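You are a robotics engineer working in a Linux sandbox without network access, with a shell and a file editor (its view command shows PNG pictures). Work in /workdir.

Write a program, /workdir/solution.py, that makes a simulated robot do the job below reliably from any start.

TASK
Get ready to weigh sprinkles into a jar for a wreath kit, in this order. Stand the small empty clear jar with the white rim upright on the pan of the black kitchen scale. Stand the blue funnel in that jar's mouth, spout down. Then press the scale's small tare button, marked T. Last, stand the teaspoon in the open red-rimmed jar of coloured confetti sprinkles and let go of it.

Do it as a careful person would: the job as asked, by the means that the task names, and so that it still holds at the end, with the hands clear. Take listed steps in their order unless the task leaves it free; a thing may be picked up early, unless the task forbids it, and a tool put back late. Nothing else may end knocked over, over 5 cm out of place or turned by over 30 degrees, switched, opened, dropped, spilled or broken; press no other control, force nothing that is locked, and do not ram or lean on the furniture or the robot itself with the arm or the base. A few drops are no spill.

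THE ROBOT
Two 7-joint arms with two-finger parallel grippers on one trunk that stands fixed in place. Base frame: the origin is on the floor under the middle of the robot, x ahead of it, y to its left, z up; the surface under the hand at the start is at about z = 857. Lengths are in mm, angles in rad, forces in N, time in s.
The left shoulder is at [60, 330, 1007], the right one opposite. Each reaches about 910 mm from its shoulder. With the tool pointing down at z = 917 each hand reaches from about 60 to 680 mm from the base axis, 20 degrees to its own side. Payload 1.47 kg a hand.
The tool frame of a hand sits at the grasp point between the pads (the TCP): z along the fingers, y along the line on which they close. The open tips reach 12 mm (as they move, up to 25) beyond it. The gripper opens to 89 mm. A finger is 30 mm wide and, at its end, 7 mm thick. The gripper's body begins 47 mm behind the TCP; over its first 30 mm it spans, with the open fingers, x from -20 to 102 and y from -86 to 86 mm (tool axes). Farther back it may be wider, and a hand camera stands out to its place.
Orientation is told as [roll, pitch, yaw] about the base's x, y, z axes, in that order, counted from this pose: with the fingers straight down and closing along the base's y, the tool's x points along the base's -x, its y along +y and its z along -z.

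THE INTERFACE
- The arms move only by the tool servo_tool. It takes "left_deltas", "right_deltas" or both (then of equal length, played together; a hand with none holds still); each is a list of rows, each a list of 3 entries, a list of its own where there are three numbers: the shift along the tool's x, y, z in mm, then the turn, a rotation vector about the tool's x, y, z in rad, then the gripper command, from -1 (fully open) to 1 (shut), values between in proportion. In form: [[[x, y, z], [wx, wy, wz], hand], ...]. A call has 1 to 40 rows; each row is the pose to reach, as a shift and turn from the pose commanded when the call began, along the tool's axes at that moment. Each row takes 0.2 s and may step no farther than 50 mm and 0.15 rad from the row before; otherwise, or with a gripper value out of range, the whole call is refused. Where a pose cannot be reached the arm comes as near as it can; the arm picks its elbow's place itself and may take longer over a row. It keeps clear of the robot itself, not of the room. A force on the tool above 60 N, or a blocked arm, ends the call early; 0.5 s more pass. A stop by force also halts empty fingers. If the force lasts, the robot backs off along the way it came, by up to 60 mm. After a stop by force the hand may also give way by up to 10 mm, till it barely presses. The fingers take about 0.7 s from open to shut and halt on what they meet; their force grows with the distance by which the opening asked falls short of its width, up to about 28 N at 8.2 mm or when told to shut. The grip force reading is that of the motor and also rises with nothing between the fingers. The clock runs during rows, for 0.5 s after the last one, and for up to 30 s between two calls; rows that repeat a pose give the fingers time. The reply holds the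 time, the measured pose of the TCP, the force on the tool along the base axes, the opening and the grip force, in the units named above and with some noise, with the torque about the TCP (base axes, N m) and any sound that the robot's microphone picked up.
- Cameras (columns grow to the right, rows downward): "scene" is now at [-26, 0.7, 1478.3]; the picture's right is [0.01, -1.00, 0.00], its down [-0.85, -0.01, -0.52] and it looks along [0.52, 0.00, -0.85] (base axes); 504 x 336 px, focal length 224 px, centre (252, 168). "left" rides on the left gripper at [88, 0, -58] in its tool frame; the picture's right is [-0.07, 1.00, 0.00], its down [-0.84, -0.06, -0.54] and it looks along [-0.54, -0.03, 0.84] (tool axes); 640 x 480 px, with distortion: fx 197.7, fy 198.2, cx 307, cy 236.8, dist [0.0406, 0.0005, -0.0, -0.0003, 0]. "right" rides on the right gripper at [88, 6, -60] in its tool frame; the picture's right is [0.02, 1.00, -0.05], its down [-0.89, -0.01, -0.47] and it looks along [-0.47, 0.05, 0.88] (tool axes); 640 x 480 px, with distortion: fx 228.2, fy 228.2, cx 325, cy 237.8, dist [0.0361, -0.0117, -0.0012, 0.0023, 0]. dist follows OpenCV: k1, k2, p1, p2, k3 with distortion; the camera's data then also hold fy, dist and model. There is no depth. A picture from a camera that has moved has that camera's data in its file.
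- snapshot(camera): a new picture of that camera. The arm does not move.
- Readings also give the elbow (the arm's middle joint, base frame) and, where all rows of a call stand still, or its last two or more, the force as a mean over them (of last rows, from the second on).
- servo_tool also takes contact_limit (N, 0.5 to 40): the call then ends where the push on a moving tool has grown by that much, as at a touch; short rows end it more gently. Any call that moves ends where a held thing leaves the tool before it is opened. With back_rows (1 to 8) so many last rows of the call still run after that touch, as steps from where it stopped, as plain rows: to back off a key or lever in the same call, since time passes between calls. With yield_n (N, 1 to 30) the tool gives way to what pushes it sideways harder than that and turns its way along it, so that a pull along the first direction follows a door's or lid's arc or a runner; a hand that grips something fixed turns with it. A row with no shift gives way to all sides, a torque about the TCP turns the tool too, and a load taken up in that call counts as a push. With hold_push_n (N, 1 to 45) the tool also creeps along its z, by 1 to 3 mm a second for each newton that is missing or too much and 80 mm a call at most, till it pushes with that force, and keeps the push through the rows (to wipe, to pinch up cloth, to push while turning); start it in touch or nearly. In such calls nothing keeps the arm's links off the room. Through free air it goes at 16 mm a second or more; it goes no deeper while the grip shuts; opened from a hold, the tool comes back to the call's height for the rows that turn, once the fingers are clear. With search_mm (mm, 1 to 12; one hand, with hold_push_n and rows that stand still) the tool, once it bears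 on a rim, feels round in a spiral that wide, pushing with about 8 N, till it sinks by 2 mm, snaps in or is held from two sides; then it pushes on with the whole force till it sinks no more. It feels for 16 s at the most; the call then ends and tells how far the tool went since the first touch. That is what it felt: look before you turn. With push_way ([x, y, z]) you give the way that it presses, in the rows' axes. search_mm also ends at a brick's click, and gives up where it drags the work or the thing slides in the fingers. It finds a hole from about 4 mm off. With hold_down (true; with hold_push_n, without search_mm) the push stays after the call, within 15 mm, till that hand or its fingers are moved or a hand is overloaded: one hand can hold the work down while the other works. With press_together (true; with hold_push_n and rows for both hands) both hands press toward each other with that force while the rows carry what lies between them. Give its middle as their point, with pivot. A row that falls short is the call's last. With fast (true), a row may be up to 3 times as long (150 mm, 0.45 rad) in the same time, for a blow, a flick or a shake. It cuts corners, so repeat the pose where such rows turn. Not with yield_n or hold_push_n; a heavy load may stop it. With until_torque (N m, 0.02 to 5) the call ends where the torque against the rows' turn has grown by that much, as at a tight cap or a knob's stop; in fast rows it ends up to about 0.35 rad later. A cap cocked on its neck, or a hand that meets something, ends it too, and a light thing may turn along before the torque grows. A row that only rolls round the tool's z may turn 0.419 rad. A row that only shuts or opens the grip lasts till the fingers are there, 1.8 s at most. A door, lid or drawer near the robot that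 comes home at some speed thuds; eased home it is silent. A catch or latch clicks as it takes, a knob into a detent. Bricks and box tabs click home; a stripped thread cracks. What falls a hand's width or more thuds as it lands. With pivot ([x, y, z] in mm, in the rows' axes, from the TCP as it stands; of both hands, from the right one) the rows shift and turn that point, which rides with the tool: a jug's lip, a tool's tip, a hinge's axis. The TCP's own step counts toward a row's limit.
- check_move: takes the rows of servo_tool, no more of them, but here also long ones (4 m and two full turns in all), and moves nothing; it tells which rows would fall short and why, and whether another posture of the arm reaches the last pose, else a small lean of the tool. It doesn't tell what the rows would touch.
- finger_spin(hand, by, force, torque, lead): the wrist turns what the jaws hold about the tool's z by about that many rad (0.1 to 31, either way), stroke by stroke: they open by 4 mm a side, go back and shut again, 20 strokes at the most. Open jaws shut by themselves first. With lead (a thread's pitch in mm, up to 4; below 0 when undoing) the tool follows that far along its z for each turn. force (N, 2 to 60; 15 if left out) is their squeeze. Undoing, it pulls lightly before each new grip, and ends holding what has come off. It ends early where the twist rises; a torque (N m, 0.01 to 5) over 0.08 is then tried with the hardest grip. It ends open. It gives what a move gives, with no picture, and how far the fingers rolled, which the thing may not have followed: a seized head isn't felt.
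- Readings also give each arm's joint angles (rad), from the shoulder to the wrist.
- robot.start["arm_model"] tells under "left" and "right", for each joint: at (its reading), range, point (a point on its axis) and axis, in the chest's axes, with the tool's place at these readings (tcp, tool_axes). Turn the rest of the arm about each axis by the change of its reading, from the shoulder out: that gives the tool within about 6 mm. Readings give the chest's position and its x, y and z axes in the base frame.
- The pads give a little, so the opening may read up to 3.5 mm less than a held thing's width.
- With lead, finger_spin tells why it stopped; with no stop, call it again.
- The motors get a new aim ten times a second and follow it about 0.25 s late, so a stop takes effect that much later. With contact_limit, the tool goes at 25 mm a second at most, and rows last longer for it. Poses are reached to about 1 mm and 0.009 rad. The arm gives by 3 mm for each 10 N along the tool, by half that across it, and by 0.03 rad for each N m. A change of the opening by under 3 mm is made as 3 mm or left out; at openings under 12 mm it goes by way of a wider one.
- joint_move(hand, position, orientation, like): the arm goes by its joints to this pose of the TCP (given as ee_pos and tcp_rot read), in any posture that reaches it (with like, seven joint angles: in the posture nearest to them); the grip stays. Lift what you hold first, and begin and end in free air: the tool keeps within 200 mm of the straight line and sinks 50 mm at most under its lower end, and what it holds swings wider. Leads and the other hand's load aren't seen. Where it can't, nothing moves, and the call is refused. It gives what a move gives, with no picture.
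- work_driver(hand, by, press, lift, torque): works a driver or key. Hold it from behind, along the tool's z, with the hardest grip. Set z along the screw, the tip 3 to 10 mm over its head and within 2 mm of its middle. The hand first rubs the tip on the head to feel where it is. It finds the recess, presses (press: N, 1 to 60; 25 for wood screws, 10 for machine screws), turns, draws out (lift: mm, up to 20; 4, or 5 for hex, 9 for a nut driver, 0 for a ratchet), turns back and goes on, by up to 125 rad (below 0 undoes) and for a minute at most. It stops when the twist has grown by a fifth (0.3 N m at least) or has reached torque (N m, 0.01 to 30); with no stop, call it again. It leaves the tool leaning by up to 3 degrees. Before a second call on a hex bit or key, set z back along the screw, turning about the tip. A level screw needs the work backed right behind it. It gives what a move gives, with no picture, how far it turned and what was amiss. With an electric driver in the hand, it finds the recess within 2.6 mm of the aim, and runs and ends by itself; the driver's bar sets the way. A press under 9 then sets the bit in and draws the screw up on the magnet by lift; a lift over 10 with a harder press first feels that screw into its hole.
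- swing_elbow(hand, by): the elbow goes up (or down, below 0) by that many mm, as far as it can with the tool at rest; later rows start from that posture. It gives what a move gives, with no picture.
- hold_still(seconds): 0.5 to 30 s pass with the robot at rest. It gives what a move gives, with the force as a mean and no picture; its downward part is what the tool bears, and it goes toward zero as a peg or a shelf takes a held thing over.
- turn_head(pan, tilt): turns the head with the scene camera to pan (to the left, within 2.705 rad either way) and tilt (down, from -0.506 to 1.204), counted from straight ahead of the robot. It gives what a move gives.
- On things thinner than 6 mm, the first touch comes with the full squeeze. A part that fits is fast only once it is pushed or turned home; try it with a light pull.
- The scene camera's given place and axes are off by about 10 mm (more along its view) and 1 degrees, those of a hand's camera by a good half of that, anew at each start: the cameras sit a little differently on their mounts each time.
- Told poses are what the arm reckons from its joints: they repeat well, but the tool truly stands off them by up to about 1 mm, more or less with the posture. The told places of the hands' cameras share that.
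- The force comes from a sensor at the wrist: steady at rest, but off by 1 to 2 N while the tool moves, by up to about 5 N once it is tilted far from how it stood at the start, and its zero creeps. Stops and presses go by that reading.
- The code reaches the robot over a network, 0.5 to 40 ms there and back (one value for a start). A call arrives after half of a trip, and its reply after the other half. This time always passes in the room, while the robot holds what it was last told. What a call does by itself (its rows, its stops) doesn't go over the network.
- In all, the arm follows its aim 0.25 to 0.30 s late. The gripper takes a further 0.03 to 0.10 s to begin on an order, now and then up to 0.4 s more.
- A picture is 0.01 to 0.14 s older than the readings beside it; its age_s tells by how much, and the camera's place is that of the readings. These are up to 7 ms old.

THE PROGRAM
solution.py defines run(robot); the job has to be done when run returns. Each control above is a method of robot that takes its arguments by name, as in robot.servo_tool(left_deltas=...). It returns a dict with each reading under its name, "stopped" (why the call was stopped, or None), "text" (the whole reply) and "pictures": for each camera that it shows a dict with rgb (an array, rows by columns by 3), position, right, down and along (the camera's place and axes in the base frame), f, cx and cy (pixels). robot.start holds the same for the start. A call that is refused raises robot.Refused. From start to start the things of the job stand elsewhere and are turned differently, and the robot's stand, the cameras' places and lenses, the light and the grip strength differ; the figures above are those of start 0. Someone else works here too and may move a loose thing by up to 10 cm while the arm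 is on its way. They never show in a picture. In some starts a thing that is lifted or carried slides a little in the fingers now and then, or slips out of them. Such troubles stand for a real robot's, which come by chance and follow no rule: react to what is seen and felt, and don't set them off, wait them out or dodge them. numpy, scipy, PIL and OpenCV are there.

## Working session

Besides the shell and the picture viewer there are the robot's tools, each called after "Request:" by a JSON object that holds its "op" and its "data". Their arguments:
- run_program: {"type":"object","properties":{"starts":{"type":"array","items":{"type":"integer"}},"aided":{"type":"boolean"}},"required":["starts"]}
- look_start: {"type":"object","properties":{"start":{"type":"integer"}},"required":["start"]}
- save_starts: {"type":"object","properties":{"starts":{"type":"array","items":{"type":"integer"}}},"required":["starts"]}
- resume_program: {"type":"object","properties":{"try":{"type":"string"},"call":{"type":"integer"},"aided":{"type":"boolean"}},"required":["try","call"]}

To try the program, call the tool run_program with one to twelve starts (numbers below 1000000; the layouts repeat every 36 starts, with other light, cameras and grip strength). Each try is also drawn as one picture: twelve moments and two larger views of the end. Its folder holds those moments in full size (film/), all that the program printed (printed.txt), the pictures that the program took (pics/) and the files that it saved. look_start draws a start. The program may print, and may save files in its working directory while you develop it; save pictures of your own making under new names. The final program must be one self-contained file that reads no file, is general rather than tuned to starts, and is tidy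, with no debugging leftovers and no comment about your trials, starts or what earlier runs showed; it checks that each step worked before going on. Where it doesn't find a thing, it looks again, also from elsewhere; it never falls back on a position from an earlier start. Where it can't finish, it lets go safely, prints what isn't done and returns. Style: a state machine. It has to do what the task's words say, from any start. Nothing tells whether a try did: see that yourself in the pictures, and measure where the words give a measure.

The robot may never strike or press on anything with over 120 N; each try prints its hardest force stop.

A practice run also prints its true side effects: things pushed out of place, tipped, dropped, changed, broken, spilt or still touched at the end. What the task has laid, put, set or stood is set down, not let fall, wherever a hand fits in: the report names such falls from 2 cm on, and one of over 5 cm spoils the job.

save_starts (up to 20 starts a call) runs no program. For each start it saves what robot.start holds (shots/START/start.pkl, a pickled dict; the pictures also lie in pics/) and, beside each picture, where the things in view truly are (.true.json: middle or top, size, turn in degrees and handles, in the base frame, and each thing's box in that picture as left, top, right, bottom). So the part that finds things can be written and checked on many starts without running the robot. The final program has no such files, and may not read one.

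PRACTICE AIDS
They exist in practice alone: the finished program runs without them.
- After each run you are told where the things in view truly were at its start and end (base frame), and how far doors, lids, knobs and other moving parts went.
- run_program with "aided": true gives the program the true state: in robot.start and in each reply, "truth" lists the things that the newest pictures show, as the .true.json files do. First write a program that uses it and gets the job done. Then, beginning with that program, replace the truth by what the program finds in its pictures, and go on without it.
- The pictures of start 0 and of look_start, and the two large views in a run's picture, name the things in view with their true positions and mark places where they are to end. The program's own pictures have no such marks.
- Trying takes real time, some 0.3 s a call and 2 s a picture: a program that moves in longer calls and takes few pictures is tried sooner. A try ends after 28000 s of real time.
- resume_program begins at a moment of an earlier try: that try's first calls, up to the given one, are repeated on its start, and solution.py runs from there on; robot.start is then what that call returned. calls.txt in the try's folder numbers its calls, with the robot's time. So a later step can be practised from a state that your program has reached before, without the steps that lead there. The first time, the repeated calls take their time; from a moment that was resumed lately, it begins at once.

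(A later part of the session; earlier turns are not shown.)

```bash
cd /workdir; ls; ls dev; wc -l dev/p*.py; cat dev/p0_head.py dev/p1_base.py dev/p2_arm.py
```

```text
dev
pics
runs
shots
solution.py
start0
__pycache__
cal003.pkl
crops.py
devsol.py
ed.py
env.py
fake.py
ld.py
mont.py
p0_head.py
p1_base.py
p2_arm.py
p3_view.py
p4_calib.py
p5_find.py
p6_funnel.py
p7_bench.py
p8_job.py
rec.py
t1.py
t2.py
t3.py
t4.py
t5.py
t6.py
t7.py
t8.py
t9.py
tags.py
wrap.py
x1.py
x2.py
x3.py
    2 dev/p0_head.py
  190 dev/p1_base.py
  158 dev/p2_arm.py
   95 dev/p3_view.py
   92 dev/p4_calib.py
  177 dev/p5_find.py
  123 dev/p6_funnel.py
  255 dev/p7_bench.py
  473 dev/p8_job.py
 1565 total
"""Sets up jar, funnel, tare and teaspoon for weighing sprinkles, as a state machine."""

import contextlib
import enum
import itertools
from dataclasses import dataclass

import cv2
import numpy as np
from scipy import ndimage, optimize, spatial
from scipy.spatial.transform import Rotation

UP = np.array([0.0, 0.0, 1.0])
TOOL_DOWN = np.diag([-1.0, 1.0, -1.0])
FULL_OPENING = 89.0
DEG = np.pi / 180
STILL = 10.0  # a thing that is seen within so many mm of its place has not been moved

# Shapes of the things in their own axes, in mm.
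MAT_THICKNESS = 2.0
JAR_RADIUS, JAR_HEIGHT, RIM_HEIGHT = 26.0, 60.0, 47.5  # both jars; origin at the foot
SCALE_HALF, SCALE_HEIGHT = np.array([85.0, 110.0]), 18.0  # origin in the middle of the top
PAN, PAN_HALF = np.array([0.0, 18.0, 0.0]), np.array([73.0, 70.0])
DISPLAY, DISPLAY_HALF = np.array([0.0, -86.0, 0.0]), np.array([30.3, 12.3])
BUTTON = np.array([55.0, -86.0, 2.5])
FUNNEL_RADIUS, FUNNEL_NECK, FUNNEL_LENGTH = 57.5, 70.0, 125.0  # z from the mouth to the spout
FUNNEL_FLARE = 36 * DEG
SPOON_PROFILE = ((-70, -45, 20, 30, 70), (1.5, 3.0, 13.0, 11.0, 7.0))  # height along x, bowl at +x
SPOON_TIP = np.array([70.0, 0.0, 7.0])


class Setback(Exception):
    """A step did not work out; the state machine looks again and retries."""


class Refusal(Setback):
    """The robot refused a call and did not move."""


# ---------------------------------------------------------------- geometry

def unit(v):
    return v / np.linalg.norm(v, axis=-1, keepdims=True)


def heading(angle):
    return np.array([np.cos(angle), np.sin(angle), 0.0])


def bearing(v):
    return float(np.arctan2(v[1], v[0]))


def wrap(angle):
    return (angle + np.pi) % (2 * np.pi) - np.pi


def turn(rotation_vector):
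    return Rotation.from_rotvec(rotation_vector).as_matrix()


def angle_between(a, b):
    return float(np.arccos(np.clip(unit(a) @ unit(b), -1, 1)))


def swing(a, b):
    """The smallest rotation that takes direction a to direction b."""
    normal = np.cross(a, b)
    return turn(normal / (np.linalg.norm(normal) + 1e-12) * angle_between(a, b))


def level_distance(a, b):
    return float(np.hypot(a[0] - b[0], a[1] - b[1]))


def at_height(point, z):
    return np.array([point[0], point[1], z])


def axes_from(z, x_hint):
    """Axes as columns, with the given z and with x as near to the hint as can be."""
    z = unit(z)
    y = unit(np.cross(z, x_hint))
    return np.column_stack([np.cross(y, z), y, z])


def leaning_tool(azimuth, lean):
    """Tool axes with the fingers leaning towards the azimuth and the camera on that side."""
    return axes_from(np.sin(lean) * heading(azimuth) - np.cos(lean) * UP,
                     np.cos(lean) * heading(azimuth) + np.sin(lean) * UP)


@dataclass(frozen=True)
class Pose:
    p: np.ndarray
    R: np.ndarray

    def __matmul__(self, other):
        return Pose(self.p + self.R @ other.p, self.R @ other.R)

    def inverse(self):
        return Pose(-self.R.T @ self.p, self.R.T)

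    def apply(self, points):
        return np.asarray(points, float) @ self.R.T + self.p

    def shifted(self, offset):
        return Pose(self.p + offset, self.R)

    def backed(self, distance):
        return self.shifted(-distance * self.R[:, 2])

    def turned(self, rotation, about):
        return Pose(about + rotation @ (self.p - about), rotation @ self.R)


# ---------------------------------------------------------------- kinematics

class Chain:
    """Forward and inverse kinematics of one arm, for many postures at once."""

    # Spheres (x, y, z, radius) in the tool's axes that cover wrist, gripper and camera.
    HAND = np.array([[0, 0, -250, 55], [0, 0, -200, 50], [0, 0, -155, 50], [0, 17, -112, 38],
                     [0, -17, -112, 38], [0, 25, -68, 30], [0, -25, -68, 30], [-38, 0, -98, 30],
                     [55, 0, -105, 20], [88, 0, -76, 27]], float)

    def __init__(self, model, chest):
        self.at = np.array(model["at"])
        self.low, self.high = np.array(model["range"]).T
        self.points = chest.apply(model["point"])
        self.axes = unit(np.array(model["axis"])) @ chest.R.T
        self.tool = chest @ Pose(np.array(model["tcp"]), np.array(model["tool_axes"]).T)
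        self.shoulder = self.points[0]

    def forward(self, q):
        """TCP positions, tool axes, joint points and joint axes for postures q (n by 7)."""
        rotation = np.broadcast_to(np.eye(3), (len(q), 3, 3))
        shift = np.zeros((len(q), 3))
        points, axes = [], []
        for point, axis, change in zip(self.points, self.axes, (q - self.at).T):
            points.append(rotation @ point + shift)
            axes.append(rotation @ axis)
            rotation = rotation @ turn(change[:, None] * axis)
            shift = points[-1] - rotation @ point
        return (rotation @ self.tool.p + shift, rotation @ self.tool.R,
                np.stack(points, 1), np.stack(axes, 1))

    def solve(self, poses, seeds, steps=30):
        """Postures for the poses, each reached from its seed, and which of them are exact."""
        goal_p = np.array([pose.p for pose in poses])
        goal_R = np.array([pose.R for pose in poses])
        q = np.array(seeds, float)
        for _ in range(steps):
            p, R, points, axes = self.forward(q)
            twist = Rotation.from_matrix(goal_R @ R.transpose(0, 2, 1)).as_rotvec()
            error = np.concatenate([(goal_p - p) / 300, twist], 1)
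            columns = np.concatenate([np.cross(axes, p[:, None] - points) / 300, axes], 2)
            normal = columns.transpose(0, 2, 1) @ columns + 1e-3 * np.eye(6)
            step = (columns @ np.linalg.solve(normal, error[..., None]))[..., 0]
            step /= np.maximum(1, np.abs(step).max(1, keepdims=True) / 0.4)
            q = np.clip(q + step, self.low + 0.03, self.high - 0.03)
        return q, np.abs(error).max(1) < 3e-3

    def seeds(self, pose):
        """Elbow-up postures that face the pose, with the wrist turned in several ways."""
        facing = bearing(pose.backed(200).p - self.shoulder) * self.axes[0][2]
        return [[facing + swivel, -0.4, -swivel, 1.7, roll, 1.3, spin]
                for swivel, roll in ((0, 0), (0.7, 0), (-0.7, 0), (0, 1.4), (0, -1.4))
                for spin in (-2.0, 0.0, 2.0)]

    def spheres(self, q, opening=FULL_OPENING):
        """Centres (n by m by 3) and radii of spheres that cover the arm from elbow to knuckles."""
        p, R, points, _ = self.forward(q)
        knuckles = [[0, side * (28 + 0.38 * opening), -48 - 0.18 * opening, 24] for side in (-1, 1)]
        shape = np.vstack([self.HAND, knuckles])
        hand = p[:, None] + shape[:, :3] @ R.transpose(0, 2, 1)
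        share = np.linspace(0, 1, 5)[None, :, None]
        forearm = points[:, 3:4] * (1 - share) + points[:, 4:5] * share
        return (np.concatenate([forearm, hand], 1),
                np.concatenate([[80, 80, 70, 65, 65], shape[:, 3]]))

    def strain(self, q):
        """How awkward the postures are: near the joints' ends, stretched out or elbow low."""
        margin = np.minimum(q - self.low, self.high - q)
        _, _, points, _ = self.forward(q)
        reach = np.linalg.norm(points[:, 4] - self.shoulder, axis=1)
        elbow_height = points[:, 3, 2] - self.shoulder[2]
        return ((np.maximum(0, 1 - margin / 0.45) ** 2).sum(1) * 6
                + (np.maximum(0, reach - 600) / 30) ** 2
                + (np.maximum(0, 260 - reach) / 40) ** 2
                + (np.maximum(0, 120 - elbow_height) / 80) ** 2
                + 0.3 * q[:, 2] ** 2 + 0.1 * q[:, 4] ** 2)


def post_distance(points, posts):
    """How far each point is from the nearest of some upright cylinders."""
    distance = np.full(points.shape[:-1], np.inf)
    for centre, radius, top in posts:
        aside = np.linalg.norm(points[..., :2] - centre[:2], axis=-1) - radius
        above = points[..., 2] - top
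        distance = np.minimum(distance, np.hypot(np.maximum(aside, 0), np.maximum(above, 0)))
    return distance


@dataclass
class Room:
    """What an arm keeps clear of: a floor, posts (centre, radius, top) and the other arm."""
    floor: float
    posts: list
    other_centres: np.ndarray
    other_radii: np.ndarray

    def clearance(self, centres, radii):
        gap = np.minimum(centres[..., 2] - self.floor, post_distance(centres, self.posts)) - radii
        for centre, radius in zip(self.other_centres, self.other_radii):
            gap = np.minimum(gap, np.linalg.norm(centres - centre, axis=-1) - radius - radii)
        return gap.min(-1)


def between(a, b, share):
    twist = Rotation.from_matrix(a.R.T @ b.R).as_rotvec()
    return Pose(a.p + share * (b.p - a.p), a.R @ turn(share * twist))


def rate_routes(chain, routes, opening, room, near, from_near):
    """Cost and first posture of each route, a list of poses joined by straight moves."""
    seeds = [[near] if from_near else [near, *chain.seeds(route[0])] for route in routes]
    each = len(seeds[0])
    first, exact = chain.solve([route[0] for route in routes for _ in range(each)],
                               np.concatenate(seeds))
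    detour = 0.02 * ((first - near) ** 2).sum(1)
    rank = (chain.strain(first) + detour + 1e3 * ~exact).reshape(-1, each)
    kept = min(each, 5)
    chosen = (np.argsort(rank)[:, :2 * kept:2] + each * np.arange(len(routes))[:, None]).ravel()
    first, cost = first[chosen], np.where(exact[chosen], 0, np.inf)
    q = first
    stops = [(0, 0, 0)] + [(k, k + 1, share) for k in range(len(routes[0]) - 1)
                           for share in (0.25, 0.5, 0.75, 1)]
    for a, b, share in stops:
        poses = [between(route[a], route[b], share) for route in routes]
        q, exact = chain.solve([pose for pose in poses for _ in range(kept)], q, 7)
        gap = room.clearance(*chain.spheres(q, opening))
        crowding = (np.maximum(0, 25 - gap) / 12) ** 2
        cost = np.maximum(cost, np.where(exact & (gap > 0), chain.strain(q) + crowding, np.inf))
    cost = (cost + detour[chosen]).reshape(-1, kept)
    best = cost.argmin(1)
    return cost.min(1), first.reshape(-1, kept, 7)[np.arange(len(routes)), best]


# ---------------------------------------------------------------- the robot

class Link:
    """Calls the robot and keeps its newest readings."""

    def __init__(self, robot):
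        self.robot = robot
        self.readings = dict(robot.start)

    def call(self, control, **arguments):
        try:
            reply = getattr(self.robot, control)(**arguments)
        except self.robot.Refused as refusal:
            raise Setback(f"{control} was refused: {refusal}") from refusal
        self.readings.update(reply)
        return reply


@dataclass
class Load:
    """A held thing: its pose in the tool's axes, where it was taken and the state that uses it."""
    name: str
    grasp: Pose
    taken_at: Pose
    use: enum.Enum
    retries: int = 3


class Arm:
    """One arm with its gripper and its camera."""

    def __init__(self, link, side):
        self.link, self.side = link, side
        start = link.readings
        chest = Pose(np.array(start["chest position"]), np.array(start["chest axes"]).T)
        self.chain = Chain(start["arm_model"][side], chest)
        self.opening = FULL_OPENING
        self.mount_error = np.zeros(6)
        self.cast = np.ones(3)
        self.load = None

    def reading(self, name):
        return np.array(self.link.readings[f"{self.side}_{name}"], float)

    @property
    def pose(self):
        rotation = Rotation.from_euler("xyz", self.reading("tcp_rot")).as_matrix()
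        return Pose(self.reading("ee_pos"), rotation @ TOOL_DOWN)

    @property
    def posture(self):
        return self.reading("joint angles")

    @property
    def width(self):
        return float(self.reading("grip_width"))

    @property
    def empty(self):
        return self.width < 2.5

    def look(self):
        self.link.call("hold_still", seconds=0.5)
        picture = self.link.call("snapshot", camera=self.side)["pictures"][self.side]
        return View(picture, self.mount_error, self.pose, self.width, self.cast)

    def servo(self, steps, **options):
        """Plays rows given as (shift, turn, opening); returns why they were stopped, if so."""
        rows = [[[float(v) for v in shift], [float(v) for v in twist],
                 float(np.clip(1 - 2 * opening / FULL_OPENING, -1, 1))]
                for shift, twist, opening in steps]
        return self.link.call("servo_tool", **{f"{self.side}_deltas": rows}, **options)["stopped"]

    def slide(self, goal, step=30.0, turn_step=0.11, **options):
        """Moves straight to the goal; returns why it stopped short, if it did."""
        change = self.pose.inverse() @ goal
        twist = Rotation.from_matrix(change.R).as_rotvec()
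        count = max(np.linalg.norm(change.p) / step, np.linalg.norm(twist) / turn_step)
        shares = np.linspace(0, 1, min(int(count) + 2, 40))[1:]
        return self.servo([(s * change.p, s * twist, self.opening) for s in [*shares, 1]],
                          **options)

    def move(self, goal, **options):
        stopped = self.slide(goal, **options)
        if stopped or np.linalg.norm(self.pose.p - goal.p) > 8:
            raise Setback(f"the {self.side} hand fell short of its goal ({stopped})")

    def grip(self, opening, rows=1):
        """Drives the fingers to an opening, the more slowly the more rows it takes."""
        still = np.zeros(3)
        openings = np.linspace(self.width, opening, rows + 1)[1:]
        self.opening = opening
        self.servo([(still, still, value) for value in [*openings, opening]])

    def swing_to(self, goal, posture):
        """Goes to the goal by the joints."""
        angles = Rotation.from_matrix(goal.R @ TOOL_DOWN).as_euler("xyz")
        reply = self.link.call("joint_move", hand=self.side, position=goal.p.tolist(),
                               orientation=angles.tolist(), like=posture.tolist())
        if reply["stopped"]:
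            raise Setback(f"the {self.side} arm was stopped on its way ({reply['stopped']})")
```

```bash
cd /workdir; cat dev/p7_bench.py
```

```text
# ---------------------------------------------------------------- moving and looking about

@dataclass
class Option:
    """One way to do a step: an arm, the poses it goes through, and how much it is disliked."""
    arm: Arm
    route: list
    penalty: float = 0.0
    opening: float = FULL_OPENING
    posture: np.ndarray = None


def in_work_area(point):
    return 120 < point[0] < 860 and abs(point[1]) < 640


def viewpoint(target, azimuth, lean, distance):
    """The tool pose from which the hand camera faces the target."""
    axes = leaning_tool(azimuth, lean)
    sight = np.array([88.0, 0.0, -58.0]) + distance * np.array([-0.5, 0.0, 0.866])
    return Pose(target - axes @ sight, axes)


def displacement(name, before, after):
    """How far a thing has moved, leaving out turns that don't show."""
    marks = {"jar": [[0, 0, 0], JAR_HEIGHT * UP], "sprinkles": [[0, 0, 0]],
             "funnel": [[0, 0, 0], FUNNEL_TIP]}.get(name, [[-60, 0, 0], [60, 0, 0]])
    return float(np.linalg.norm(after.apply(marks) - before.apply(marks), axis=1).max())


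class Bench:
    """Both arms and what is known of the table and the things on it."""

    # Patterns to search and to refine with, height of the thing's origin, least score.
    LOOKS = {"jar": (WHITE_RIM, WHITE_RIM, MAT_THICKNESS, 0.55),
             "sprinkles": (RED_RIM, RED_RIM, 0.0, 0.5),
             "scale": (SCALE_TOP, SCALE_DISPLAY, MAT_THICKNESS + SCALE_HEIGHT, 0.72),
             "spoon": (SPOON, SPOON, 0.0, 0.8)}
    # Upright cylinders that cover each thing: a point of it, the radius, the rise over the point.
    BULK = {"jar": [([0, 0, 30], 28, 30)],
            "sprinkles": [([0, 0, 30], 28, 30)],
            "spoon": [([-55, 0, 0], 15, 4), ([0, 0, 0], 15, 12), ([48, 0, 0], 22, 14)],
            "scale": [([x, y, 0], 48, 2) for x in (-44, 44) for y in (-70, -24, 24, 70)],
            "funnel": [(point, 20, 5) for point in [*circle(45, 0, 12), [62, 0, 0]]]
            + [([0, 0, z], radius, 8) for z, radius in ((0, 40), (30, 40), (65, 25), (120, 10))]}
    SEARCH_SPOTS = ((340, 60), (340, 340), (600, 280), (620, 0), (600, -260), (330, -330))

    def __init__(self, robot):
        self.link = Link(robot)
        self.left, self.right = self.arms = [Arm(self.link, side) for side in ("left", "right")]
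        self.table = 857.0
        self.things = {}
        self.last_places = {}
        self.variety = 0.0
        self.dice = np.random.default_rng(0)
        self.parking = {}
        for arm in self.arms:
            spot = np.array([350, np.sign(arm.chain.shoulder[1]) * 510, self.table + 300])
            pose = Pose(spot, leaning_tool(0, 5 * DEG))
            posture = arm.chain.solve([pose], arm.chain.seeds(pose)[1:2])[0][0]
            self.parking[arm] = Option(arm, [pose], posture=posture)

    def other(self, arm):
        return self.right if arm is self.left else self.left

    def on_pan(self, point, margin=0.0):
        offset = self.things["scale"].inverse().apply(point) - PAN
        return bool((np.abs(offset[:2]) < PAN_HALF - margin).all() and offset[2] > -9)

    # ---- planning

    def posts(self, *ignored):
        held = [arm.load.name for arm in self.arms if arm.load]
        return [(pose.apply(point), radius, pose.apply(point)[2] + rise)
                for name, pose in self.things.items() if name not in (*ignored, *held)
                for point, radius, rise in self.BULK[name]]

    def room(self, arm, *ignored):
        parked = self.parking[self.other(arm)]
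        centres, radii = parked.arm.chain.spheres(parked.posture[None])
        shoulders = [(each.chain.shoulder, 70, each.chain.shoulder[2] + 70) for each in self.arms]
        return Room(self.table, self.posts(*ignored) + shoulders, centres[0], radii)

    def cramped(self, grip, opening, name):
        """A penalty for fingers that come near other things than the one they take."""
        corners = [[x, side * (opening / 2 + thickness), z] for x in (-15, 15) for side in (-1, 1)
                   for z, thickness in ((18, 8), (-25, 16))]
        return max(0.0, 10 - post_distance(grip.apply(corners), self.posts(name)).min())

    def carry_height(self, start, end, radius):
        """The level that clears all things beside the straight way from start to end."""
        line = np.linspace(start, end, 25)
        tops = [top for centre, size, top in self.posts()
                if np.linalg.norm((line - centre)[:, :2], axis=1).min() < size + radius]
        return max([self.table, *tops]) + 22

    def rate(self, options, *ignored, from_here=False):
        """The cost of each option; each is also given the posture to begin it in."""
        costs = np.full(len(options), np.inf)
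        for arm in self.arms:
            own = [k for k, option in enumerate(options) if option.arm is arm]
            if own:
                costs[own], postures = rate_routes(
                    arm.chain, [options[k].route for k in own], options[0].opening,
                    self.room(arm, *ignored), arm.posture, from_here)
                for k, posture in zip(own, postures):
                    options[k].posture = posture
        return costs + [option.penalty + self.variety * self.dice.random() for option in options]

    def choose(self, options, *ignored, from_here=False):
        costs = self.rate(options, *ignored, from_here=from_here)
        if not np.isfinite(costs).any():
            raise Setback("no clear way to do the step is in reach")
        return options[int(np.argmin(costs))]

    # ---- moving

    def overhead(self, arm, pose, posture):
        """A pose and posture over the given ones, high enough to swing about in."""
        height = max(pose.p[2], self.table + (290 if arm.load else 235))
        inward = heading(bearing(arm.chain.shoulder - pose.p))
        poses = [Pose(at_height(pose.p, height) + pull * inward, pose.R)
                 for pull in (0, 30, 60, 100, 150)]
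        postures, exact = arm.chain.solve(poses, [posture] * len(poses))
        crowding = np.maximum(0, 20 - self.room(arm).clearance(*arm.chain.spheres(postures))) / 4
        best = np.argmin(arm.chain.strain(postures) + crowding + 1e3 * ~exact + range(len(poses)))
        return poses[best], postures[best]

    def swing_over(self, arm, pose, posture, splits=2):
        """Goes by the joints; in two halves where the robot finds no way in one."""
        try:
            arm.swing_to(pose, posture)
        except Refusal:
            if not splits:
                raise
            halfway = (arm.posture + posture) / 2
            (place,), (axes,), _, _ = arm.chain.forward(halfway[None])
            self.swing_over(arm, *self.overhead(arm, Pose(place, axes), halfway), splits - 1)
            self.swing_over(arm, pose, posture, splits - 1)

    def go_to(self, option):
        """Brings the option's arm to the start of its route, straight if that is close by."""
        arm, goal = option.arm, option.route[0]
        postures = np.linspace(arm.posture, option.posture, 8)
        room = self.room(arm)
        if (np.abs(option.posture - arm.posture).max() > 0.5
                or room.clearance(*arm.chain.spheres(postures, option.opening)).min() < 0
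                or room.clearance(np.linspace(arm.pose.p, goal.p, 10), 30.0) < 0):
            pose, _ = self.overhead(arm, arm.pose, arm.posture)
            if pose.p[2] > arm.pose.p[2] + 5:
                arm.move(pose)
            self.swing_over(arm, *self.overhead(arm, goal, option.posture))
        if not arm.load and arm.opening != option.opening:
            arm.grip(option.opening)
        if (np.linalg.norm(arm.pose.p - goal.p) > 2
                or np.abs(option.posture - arm.posture).max() > 0.02):
            arm.move(goal)

    def park(self, arm):
        if np.linalg.norm(arm.pose.p - self.parking[arm].route[0].p) > 20:
            self.go_to(self.parking[arm])

    def withdraw(self, arm):
        """Frees an empty hand from whatever it has met, and parks it."""
        if arm.width > arm.opening + 2.5:
            arm.grip(min(arm.width + 20, FULL_OPENING), rows=5)
        if arm.pose.p[2] < self.table + 200:
            arm.slide(arm.pose.backed(50), step=8)
        self.park(arm)

    def begin(self, options, *ignored):
        """Picks the best option, parks the other arm and goes to the start of the route."""
        option = self.choose(options, *ignored)
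        self.park(self.other(option.arm))
        self.go_to(option)
        return option

    # ---- looking

    def look_down(self, target, distance, sideways=0.0):
        """A picture of the target from above, taken by a free hand."""
        options = [Option(arm, [viewpoint(target, bearing(target - arm.chain.shoulder) + sideways
                                          + skew * DEG, lean * DEG, distance)],
                          abs(lean - (10 if sideways else 25)) / 40 + abs(skew) / 100
                          + level_distance(arm.pose.p, target) / 1000)
                   for arm in self.arms if not arm.load
                   for lean in (-10, 10, 25, 45) for skew in (-40, 0, 40)]
        return self.begin(options).arm.look()

    def sight(self, name, view, near=None):
        """How surely the view shows the thing (1 and more is sure), and its pose."""
        centre, reach = (view.camera.p, 300.0) if near is None else (near, 130.0)
        if name == "funnel":
            agreement, pose = find_funnel(view, self.table, in_work_area)
            return agreement / 0.7, pose
        rough, fine, height, least = self.LOOKS[name]
        score, pose = rough.search(view, at_height(centre, self.table + height), reach)
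        if name == "jar" and "scale" in self.things:
            raised_score, raised = rough.search(view, self.things["scale"].p, 120.0)
            if raised_score > score - 0.15 and self.on_pan(raised.p, -15):
                score, pose = raised_score, raised
        fine_score, pose = fine.refine(view, pose)
        return in_work_area(pose.p) * (score + fine_score) / 2 / least, pose

    def update(self, name, view):
        """Finds the thing near where it was; returns how far it is from there, or infinity."""
        before = self.things[name]
        if name == "scale":
            score, pose = SCALE_DISPLAY.refine(view, before)
            if score > 0.55 and level_distance(pose.apply(DISPLAY), before.apply(DISPLAY)) < 5:
                return 0.0
        sureness, pose = self.sight(name, view, before.p)
        if sureness < 1:
            return np.inf
        self.things[name] = pose
        return displacement(name, before, pose)

    def lose(self, name):
        self.last_places[name] = self.things.pop(name).p

    def pose_of(self, name):
        """The thing's pose; if it is lost, it is looked for where it was, then all over."""
        if name in self.things:
            return self.things[name]
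        spots = [at_height(spot, self.table) for spot in self.SEARCH_SPOTS]
        if name in self.last_places:
            near = at_height(self.last_places[name], self.table)
            spots = sorted([near, *spots], key=lambda spot: level_distance(spot, near))
        looks = [(spots[0], 290, 0.0), (spots[0], 290, 60 * DEG)]
        looks += [(spot, 340, sideways) for sideways in (0.0, -60 * DEG) for spot in spots]
        for look in looks:
            sureness, pose = self.sight(name, self.look_down(*look))
            if sureness >= 1:
                self.things[name] = pose
                return pose
        raise Setback(f"the {name} is nowhere to be seen")

    def close_in(self, name, options_for, *ignored):
        """Goes before the thing until a look shows it in place; returns arm and fitted route."""
        seen_from_elsewhere = False
        for _ in range(5):
            before = self.pose_of(name)
            option = self.begin(list(options_for(before)), *ignored)
            moved = self.update(name, option.arm.look())
            if moved < STILL or (moved == np.inf and seen_from_elsewhere):
                after = self.things[name]
                rotation = after.R @ before.R.T if name == "spoon" else np.eye(3)
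                return option.arm, [pose.turned(rotation, before.p).shifted(after.p - before.p)
                                    for pose in option.route]
            if moved == np.inf:
                self.lose(name)
                seen_from_elsewhere = displacement(name, before, self.pose_of(name)) < STILL
        raise Setback(f"the {name} does not stay where it is seen")
```

```bash
cd /workdir; cat dev/p8_job.py
```

```text
# ---------------------------------------------------------------- the job

class State(enum.Enum):
    SURVEY = enum.auto()
    TAKE_JAR = enum.auto()
    PLACE_JAR = enum.auto()
    TAKE_FUNNEL = enum.auto()
    HAND_OVER = enum.auto()
    PLACE_FUNNEL = enum.auto()
    TARE = enum.auto()
    TAKE_SPOON = enum.auto()
    PLACE_SPOON = enum.auto()
    REVIEW = enum.auto()
    RECOVER = enum.auto()
    GIVE_UP = enum.auto()
    END = enum.auto()


# The steps in their order: the state that begins each, and its wording.
STEPS = {"jar": (State.TAKE_JAR, "stand the empty jar on the scale"),
         "funnel": (State.TAKE_FUNNEL, "stand the funnel in the jar"),
         "tare": (State.TARE, "press the tare button"),
         "spoon": (State.TAKE_SPOON, "stand the teaspoon in the sprinkles")}
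MOST_SETBACKS = 14
TARE_FORCES = (8, 16, 28, 40)
JAR_SPOT = np.array([-8.0, 28.0, 0.0])  # on the pan, a little away from the button


def lowest_edge(axes):
    """The middle of the lowest edge of the shut finger tips, as an offset from the TCP."""
    side = np.clip(-axes[2, :2] / 0.1, -1, 1)
    return axes @ [15 * side[0], 7 * side[1], 25]


def rim_pinches(funnel, offset=0.0):
    """The two tool poses that pinch the funnel's wall near its highest place, clear of the tab."""
    angle = wrap(bearing(funnel.R.T @ UP) + offset)
    outward = heading(np.copysign(max(abs(angle), 38 * DEG), angle))
    slope = FUNNEL_FLARE - 5 * DEG
    inward = np.cos(slope) * UP - np.sin(slope) * outward
    return [funnel @ Pose(54.5 * outward + 6 * UP, axes_from(inward, side * np.cross(UP, outward)))
            for side in (-1, 1)]


def spoon_routes(foot, grasp):
    """Ways down into the jar of sprinkles, for a spoon that is held like that."""
    return [[spoon_over(foot, azimuth, tilt * DEG, [aside, 0, height]) @ grasp.inverse()
             for tilt, aside, height in ((8, 0, JAR_HEIGHT + 20), (8, 3, 20), (18, 4, 5))]
            for azimuth in np.arange(0, 360, 20) * DEG]


class Job:
    """Each state is a method that does and checks one step and returns the next state."""

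    def __init__(self, robot):
        self.bench = Bench(robot)
        self.surveyed = False
        self.done = set()
        self.presses = 0
        self.setbacks = 0

    def run(self):
        state = State.SURVEY
        while state is not State.END:
            try:
                state = getattr(self, state.name.lower())()
            except Setback as setback:
                print(f"{state.name}: {setback}")
                state = self.after_setback(State.RECOVER)

    def after_setback(self, state):
        self.setbacks += 1
        self.bench.variety = min(0.25 * (self.setbacks - 1), 1.5)
        return state if self.setbacks <= MOST_SETBACKS else State.GIVE_UP

    def next_step(self):
        return next((STEPS[step][0] for step in STEPS if step not in self.done), State.REVIEW)

    # ---- handling

    def holder(self):
        return next((arm for arm in self.bench.arms if arm.load), None)

    @staticmethod
    def feel_way(arm, goal, what):
        if arm.slide(goal, step=5, contact_limit=5):
            raise Setback(f"the {arm.side} hand met something on its way to {what}")

    def seize(self, arm, name, widths, use):
        """Shuts the fingers and checks that what they hold is as wide as it should be."""
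        arm.grip(0.0, rows=5)
        if not widths[0] < arm.width < widths[1]:
            raise Setback(f"the fingers shut to {arm.width:.0f} mm, which is not the {name}")
        arm.load = Load(name, arm.pose.inverse() @ self.bench.things[name], arm.pose, use)
        return use

    def let_go(self, arm):
        name = arm.load.name
        self.bench.things[name] = arm.pose @ arm.load.grasp
        arm.load = None
        return name

    def release(self, arm, opening, retreat):
        self.let_go(arm)
        arm.grip(opening, rows=7)
        arm.move(arm.pose.backed(retreat), step=8)

    def put_back(self, arm):
        """Sets the load down where it was taken, or else right under the hand."""
        with contextlib.suppress(Setback):
            self.bench.begin([Option(arm, [arm.load.taken_at.shifted(35 * UP)])])
        arm.slide(Pose(at_height(arm.pose.p, self.bench.table + 15), arm.pose.R), step=2,
                  contact_limit=3)
        name = arm.load.name
        self.release(arm, arm.width + 25, 60)
        self.bench.lose(name)

    def clear_hands(self):
        """Notes what has slipped out of the fingers, and takes the empty hands out of the way."""
        for arm in self.bench.arms:
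            if arm.load and arm.empty:
                self.bench.lose(self.let_go(arm))
        for arm in sorted(self.bench.arms, key=lambda each: -each.pose.p[2]):
            if not arm.load:
                self.bench.withdraw(arm)

    # ---- checks

    def jar_on_pan(self, view):
        bench = self.bench
        sureness, jar = bench.sight("jar", view, bench.things["scale"].p)
        if sureness >= 1:
            bench.things["jar"] = jar
        return sureness >= 1 and bench.on_pan(jar.p, JAR_RADIUS)

    def funnel_in_jar(self, view):
        things = self.bench.things
        if "jar" not in things or not self.bench.on_pan(things["jar"].p):
            return False
        upright = Pose(things["jar"].p + (FUNNEL_LENGTH + 3) * UP, TOOL_DOWN)
        outline = Outline.around(view, upright)
        agreement, funnel = fit_funnel([outline], upright, (12.0, 0.25))
        if (agreement < 0.65 or angle_between(funnel.R[:, 2], -UP) > 35 * DEG
                or level_distance(funnel.p, upright.p) > 40 or abs(funnel.p[2] - upright.p[2]) > 28):
            return False
        things["funnel"] = with_tab(outline, funnel)
        return True

    def spoon_in_sprinkles(self, view):
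        bench = self.bench
        return (bench.update("sprinkles", view) < np.inf
                and handle_stands_out(view, bench.things["sprinkles"].p))

    def see_held_funnel(self, arm):
        view = arm.look()
        funnel = arm.pose @ arm.load.grasp
        agreement, funnel = fit_funnel([Outline.around(view, funnel)], funnel)
        if agreement < 0.65 or arm.empty:
            raise Setback("the funnel is not seen in the hand")
        arm.load.grasp = arm.pose.inverse() @ funnel
        return view

    # ---- states

    def survey(self):
        """Calibrates both hand cameras on the cutting mat and finds the things."""
        bench, views = self.bench, {}
        for arm in (bench.right, bench.left):
            side, views[arm] = np.sign(arm.chain.shoulder[1]), []
            for x, y, azimuth, lean, distance in (
                    (590, side * 150, -15, 28, 330), (560, 75, -80, 10, 300),
                    (580, 75, -25, 50, 290), (560, 75, 60, 5, 300),
                    (340, side * 20, -45, 15, 330), (330, side * 320, 0, 0, 360)):
                target = np.array([x, y + 40 * bench.variety * bench.dice.normal(), bench.table])
                pose = viewpoint(target, side * azimuth * DEG, lean * DEG, distance)
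                bench.begin([Option(arm, [pose])])
                views[arm].append(arm.look())
        errors, level = calibrate([views[arm][:4] for arm in bench.arms], bench.table)
        bench.table = level - MAT_THICKNESS
        for arm, error in zip(bench.arms, errors):
            arm.mount_error, arm.cast = error, colour_cast(views[arm][:4], level)
        views = [view.corrected(arm.mount_error, arm.cast) for arm in views for view in views[arm]]
        for name in ("scale", "jar", "funnel", "sprinkles", "spoon"):
            sightings = [(*bench.sight(name, view), view.camera.p) for view in views]
            ranked = [(sureness - level_distance(pose.p, camera) / 1000, pose)
                      for sureness, pose, camera in sightings if sureness >= 1]
            if ranked:
                bench.things[name] = max(ranked, key=lambda entry: entry[0])[1]
        self.surveyed = True
        return self.next_step()

    def take_jar(self):
        bench = self.bench
        spot = bench.pose_of("scale").apply(JAR_SPOT)

        def options(jar):
            found = []
            for arm, lean, skew in itertools.product(bench.arms, (15, 24, 32, 40, 48, 56),
                                                     (-60, -30, 0, 30, 60)):
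                grip, put = (Pose(foot + 34 * UP, leaning_tool(
                    bearing(foot - arm.chain.shoulder) + angle * DEG, lean * DEG))
                    for foot, angle in ((jar.p, skew), (spot, 0)))
                route = [grip.backed(95), grip, grip.shifted(40 * UP), put.shifted(22 * UP), put]
                penalty = (abs(skew) / 100 + abs(lean - 32) / 30 + bench.cramped(grip, 80, "jar")
                           + level_distance(arm.pose.p, jar.p) / 1000)
                found.append(Option(arm, route, penalty, 80))
            return found

        arm, route = bench.close_in("jar", options, "jar")
        self.feel_way(arm, route[1], "the jar")
        return self.seize(arm, "jar", (44, 56), State.PLACE_JAR)

    def place_jar(self):
        bench, arm = self.bench, self.holder()
        spot, foot = bench.pose_of("scale").apply(JAR_SPOT), (arm.pose @ arm.load.grasp).p
        height = max(foot[2], bench.carry_height(foot, spot, 60))
        lifted = arm.pose.shifted((height - foot[2]) * UP)
        options = []
        for skew in range(-60, 61, 20):
            yaw = bearing(spot - arm.chain.shoulder) + skew * DEG - bearing(lifted.R[:, 2])
            put = arm.pose.turned(turn(yaw * UP), foot).shifted(spot - foot)
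            route = [arm.pose, lifted, put.shifted((height - spot[2]) * UP), put]
            options.append(Option(arm, route, abs(skew) / 100))
        _, lifted, hover, put = bench.choose(options, from_here=True).route
        arm.move(lifted, step=12)
        arm.move(hover, step=20)
        if STILL < bench.update("scale", arm.look()) < np.inf:
            raise Setback("the scale is not where it was")
        if not arm.slide(put.shifted(-12 * UP), step=2, contact_limit=3) or arm.empty:
            raise Setback("the jar did not come to rest on the pan")
        self.release(arm, 80, 100)
        if not self.jar_on_pan(arm.look()):
            raise Setback("the jar is not seen standing on the pan")
        self.done.add("jar")
        return self.next_step()

    def take_funnel(self):
        """Takes the funnel by its spout if it stands mouth down, by its rim if it lies."""
        bench = self.bench

        def stands(funnel):
            return angle_between(funnel.R[:, 2], UP) < 45 * DEG

        def by_spout(funnel):
            for arm, azimuth in itertools.product(bench.arms, np.arange(-180, 180, 20) * DEG):
                grip = Pose(funnel.apply([0, 0, 106]), leaning_tool(azimuth, 42 * DEG))
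                away = bearing(arm.chain.shoulder - bench.other(arm).chain.shoulder)
                yield Option(arm, [grip.backed(80), grip, grip.shifted(50 * UP)],
                             0.2 * wrap(azimuth - away) ** 2 + 2 * (arm is bench.left))

        def by_rim(funnel):
            for arm, offset in itertools.product(bench.arms, (-50, -25, 0, 25, 50)):
                for pinch in rim_pinches(funnel, offset * DEG):
                    yield Option(arm, [pinch.backed(70), pinch, pinch.shifted(60 * UP)],
                                 abs(offset) / 25, 45)

        arm, route = bench.close_in(
            "funnel", lambda funnel: by_spout(funnel) if stands(funnel) else by_rim(funnel), "funnel")
        arm.opening = min(arm.opening, 55)
        self.feel_way(arm, route[1], "the funnel")
        if stands(bench.things["funnel"]):
            return self.seize(arm, "funnel", (9, 24), State.HAND_OVER)
        return self.seize(arm, "funnel", (2.5, 16), State.PLACE_FUNNEL)

    def hand_over(self):
        """One hand offers the funnel mouth first, and the other takes it by the rim."""
        bench, giver = self.bench, self.holder()
        taker, grasp = bench.other(giver), giver.load.grasp
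        away = bearing(giver.chain.shoulder - taker.chain.shoulder)
        middle = (giver.pose @ grasp).apply(FUNNEL_MIDDLE)
        offers, takes = [], []
        for x, y, skew in itertools.product((330, 390), (120, 190, 260, 330), (-20, 0, 20)):
            spot = np.array([x, 0, 0]) + y * heading(away)
            spot[2] = max(bench.table + 110, bench.carry_height(middle, spot, 90) + 70)
            axes = leaning_tool(away + skew * DEG, -56 * DEG)
            offer = Pose(spot - axes @ grasp.apply(FUNNEL_MIDDLE), axes)
            lifted = giver.pose.shifted((spot[2] - middle[2]) * UP)
            offers.append(Option(giver, [giver.pose, lifted, offer, offer.backed(70)],
                                 level_distance(spot, middle) / 500 + spot[2] / 50, 50))
            pinch = max(rim_pinches(offer @ grasp), key=lambda pose: pose.R[0, 0])
            takes.append(Option(taker, [pinch.backed(70), pinch], opening=45))
        costs = bench.rate(offers, from_here=True) + bench.rate(takes)
        if not np.isfinite(costs).any():
            raise Setback("there is no room to hand the funnel over")
        offer, take = offers[np.argmin(costs)], takes[np.argmin(costs)]
        giver.move(offer.route[1], step=12)
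        giver.move(offer.route[2], step=20, turn_step=0.09)
        bench.go_to(take)
        funnel = giver.pose @ grasp
        outlines = [Outline.around(arm.look(), funnel) for arm in (giver, taker)]
        agreement, funnel = fit_funnel(outlines, funnel)
        if agreement < 0.6 or giver.empty:
            raise Setback("the funnel is not seen in the hand that offers it")
        funnel = bench.things["funnel"] = with_tab(outlines[0], funnel)
        giver.load.grasp = giver.pose.inverse() @ funnel
        pinch = max(rim_pinches(funnel), key=lambda pose: pose.R[:, 0] @ taker.pose.R[:, 0])
        taker.move(pinch.backed(45))
        self.feel_way(taker, pinch, "the funnel's rim")
        state = self.seize(taker, "funnel", (2.5, 16), State.PLACE_FUNNEL)
        self.release(giver, 50, 70)
        bench.park(giver)
        return state

    def place_funnel(self):
        bench, arm = self.bench, self.holder()

        def upright(tip_height):
            funnel = arm.pose @ arm.load.grasp
            tip = funnel.apply(FUNNEL_TIP)
            return arm.pose.turned(swing(funnel.R[:, 2], -UP), tip).shifted(
                bench.things["jar"].p + tip_height * UP - tip)

        self.see_held_funnel(arm)
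        foot, middle = bench.things["jar"].p, arm.load.grasp.apply(FUNNEL_MIDDLE)
        spot = arm.pose.apply(middle)
        options = []
        for skew, pull in itertools.product(range(-105, 106, 15), (0, 50, 100)):
            nearer = spot + pull * heading(bearing(arm.chain.shoulder - spot))
            lift = max(0, bench.carry_height(spot, nearer, 100) + 95 - spot[2])
            hover = upright(JAR_HEIGHT + 22)
            yaw = bearing(foot - arm.chain.shoulder) + skew * DEG - bearing(hover.R[:, 2])
            hover = hover.turned(turn(yaw * UP), foot)
            righted = hover.shifted(at_height(nearer - hover.apply(middle), 0))
            route = [arm.pose, arm.pose.shifted(lift * UP), righted, hover, hover.shifted(-80 * UP)]
            options.append(Option(arm, route, (abs(skew) + pull / 2 + lift) / 100, 30))
        for pose in bench.choose(options, "jar", from_here=True).route[1:4]:
            arm.move(pose, step=20, turn_step=0.09)
        for _ in range(5):
            if not self.jar_on_pan(self.see_held_funnel(arm)):
                raise Setback("the jar is not seen on the pan under the funnel")
            tip = (arm.pose @ arm.load.grasp).apply(FUNNEL_TIP)
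            if level_distance(tip, bench.things["jar"].p) < 4:
                break
            arm.move(upright(JAR_HEIGHT + 22), step=8, turn_step=0.04)
        if arm.slide(upright(JAR_HEIGHT - 18), step=3, contact_limit=3):
            raise Setback("the spout met the jar's rim")
        self.see_held_funnel(arm)
        arm.move(upright(JAR_HEIGHT - 22), step=3)
        arm.slide(upright(-4), step=2, contact_limit=3)
        self.see_held_funnel(arm)
        if (arm.pose @ arm.load.grasp).apply(FUNNEL_TIP)[2] > foot[2] + 16:
            raise Setback("the spout did not go down into the jar")
        self.release(arm, 30, 70)
        if not self.funnel_in_jar(arm.look()):
            raise Setback("the funnel is not seen standing in the jar")
        self.done.add("funnel")
        return self.next_step()

    def tare(self):
        """Presses the button with shut fingers, leaning clear of the funnel."""
        bench = self.bench

        def options(scale):
            button, found = scale.apply(BUTTON), []
            inward = bearing(scale.apply(JAR_SPOT) - button)
            for arm, skew, lean, roll in itertools.product(
                    bench.arms, range(-120, 121, 30), (9, 18, 30, 42), (0, 90, 180, 270)):
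                axes = leaning_tool(inward + skew * DEG, lean * DEG) @ turn(roll * DEG * UP)
                press = Pose(button - lowest_edge(axes), axes)
                headroom = min(press.apply(Chain.HAND[:, :3])[:, 2] - Chain.HAND[:, 3]) - button[2]
                found.append(Option(arm, [press.shifted(60 * UP), press],
                                    lean / 20 + max(0, 45 - headroom) / 10, 0.0))
            return found

        arm, (hover, press) = bench.close_in("scale", options)
        force = TARE_FORCES[min(self.presses, len(TARE_FORCES) - 1)]
        arm.move(press.shifted(9 * UP), step=12)
        self.presses += 1
        if not arm.slide(press.shifted(-(9 + 0.3 * force) * UP), step=1, contact_limit=force):
            raise Setback("the fingers did not meet the button")
        if "click" in bench.link.readings["text"]:
            self.done.add("tare")
        arm.move(hover, step=12)
        if "tare" in self.done and display_reads_zero(arm.look(), bench.things["scale"]):
            return self.next_step()
        return State.REVIEW

    def take_spoon(self):
        """Takes the handle with the fingers leaning towards the bowl, just over the table."""
        bench = self.bench
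        foot = bench.pose_of("sprinkles").p

        def options(spoon):
            found = []
            for arm, (lean, roll) in itertools.product(
                    bench.arms, ((38, 0), (28, 0), (18, 0), (7, 0), (18, 180), (7, 180))):
                axes = leaning_tool(bearing(spoon.R[:, 0]), lean * DEG) @ turn(roll * DEG * UP)
                grip = Pose(spoon.apply([-32, 0, 0]) - lowest_edge(axes), axes)
                later = [Option(arm, route, opening=35)
                         for route in spoon_routes(foot, grip.inverse() @ spoon)[::2]]
                penalty = ((38 - lean) / 12 + bench.cramped(grip, 28, "spoon")
                           + bench.rate(later, "sprinkles", "spoon").min())
                found.append(Option(arm, [grip.shifted(80 * UP), grip], penalty, 40))
            return found

        arm, (_, grip) = bench.close_in("spoon", options)
        arm.opening = 28
        arm.move(grip.shifted(14 * UP), step=12)
        if not arm.slide(grip.shifted(-8 * UP), step=1, contact_limit=3):
            raise Setback("the fingers did not find the table beside the spoon")
        arm.move(arm.pose.shifted(1.5 * UP))
        return self.seize(arm, "spoon", (3, 14), State.PLACE_SPOON)

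    def place_spoon(self):
        bench, arm = self.bench, self.holder()
        arm.move(arm.pose.shifted(max(0, bench.table + 100 - arm.pose.p[2]) * UP), step=12)
        _, (hover, inside, down) = bench.close_in("sprinkles", lambda jar: [
            Option(arm, route, opening=35) for route in spoon_routes(jar.p, arm.load.grasp)])
        arm.move(hover)
        if arm.slide(inside, step=3, contact_limit=3):
            raise Setback("the spoon met the jar's rim")
        arm.slide(down, step=1.5, contact_limit=2.5)
        self.release(arm, 35, 60)
        self.done.add("spoon")
        return State.REVIEW

    def review(self):
        """Looks from several sides at what has been set up, and notes which steps hold."""
        bench, holding, zero = self.bench, set(), None
        pan = bench.pose_of("scale").apply(PAN)
        for sideways in (0, 60 * DEG, -60 * DEG):
            view = bench.look_down(pan, 380, sideways)
            if self.jar_on_pan(view):
                holding.add("jar")
            if self.funnel_in_jar(view):
                holding |= {"jar", "funnel"}
            reading = display_reads_zero(view, bench.things["scale"])
            zero = zero if zero or reading is None else reading
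            if "funnel" in holding and (zero or not self.presses):
                break
        if "funnel" in holding and self.presses and (zero or (zero is None and "tare" in self.done)):
            holding.add("tare")
        if self.presses:
            mouth = bench.pose_of("sprinkles").p + JAR_HEIGHT * UP
            if any(self.spoon_in_sprinkles(bench.look_down(mouth, 310, sideways))
                   for sideways in (0, 60 * DEG, -60 * DEG)[:3 if "spoon" in self.done else 1]):
                holding.add("spoon")
        undone, self.done = self.done - holding, holding
        for name in undone & bench.things.keys():
            bench.lose(name)
        if holding == STEPS.keys():
            for arm in bench.arms:
                bench.park(arm)
            return State.END
        return self.after_setback(self.next_step())

    def recover(self):
        """Goes on with what is still held, or puts it back and looks at how things stand."""
        self.clear_hands()
        arm = self.holder()
        if arm and arm.load.retries:
            arm.load.retries -= 1
            return arm.load.use
        if arm:
            self.put_back(arm)
        return State.REVIEW if self.surveyed else State.SURVEY

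    def give_up(self):
        with contextlib.suppress(Setback):
            self.clear_hands()
        if self.holder():
            with contextlib.suppress(Setback):
                self.put_back(self.holder())
        for step, (_, wording) in STEPS.items():
            if step not in self.done:
                print(f"Not done: {wording}.")
        return State.END


def run(robot):
    Job(robot).run()
```

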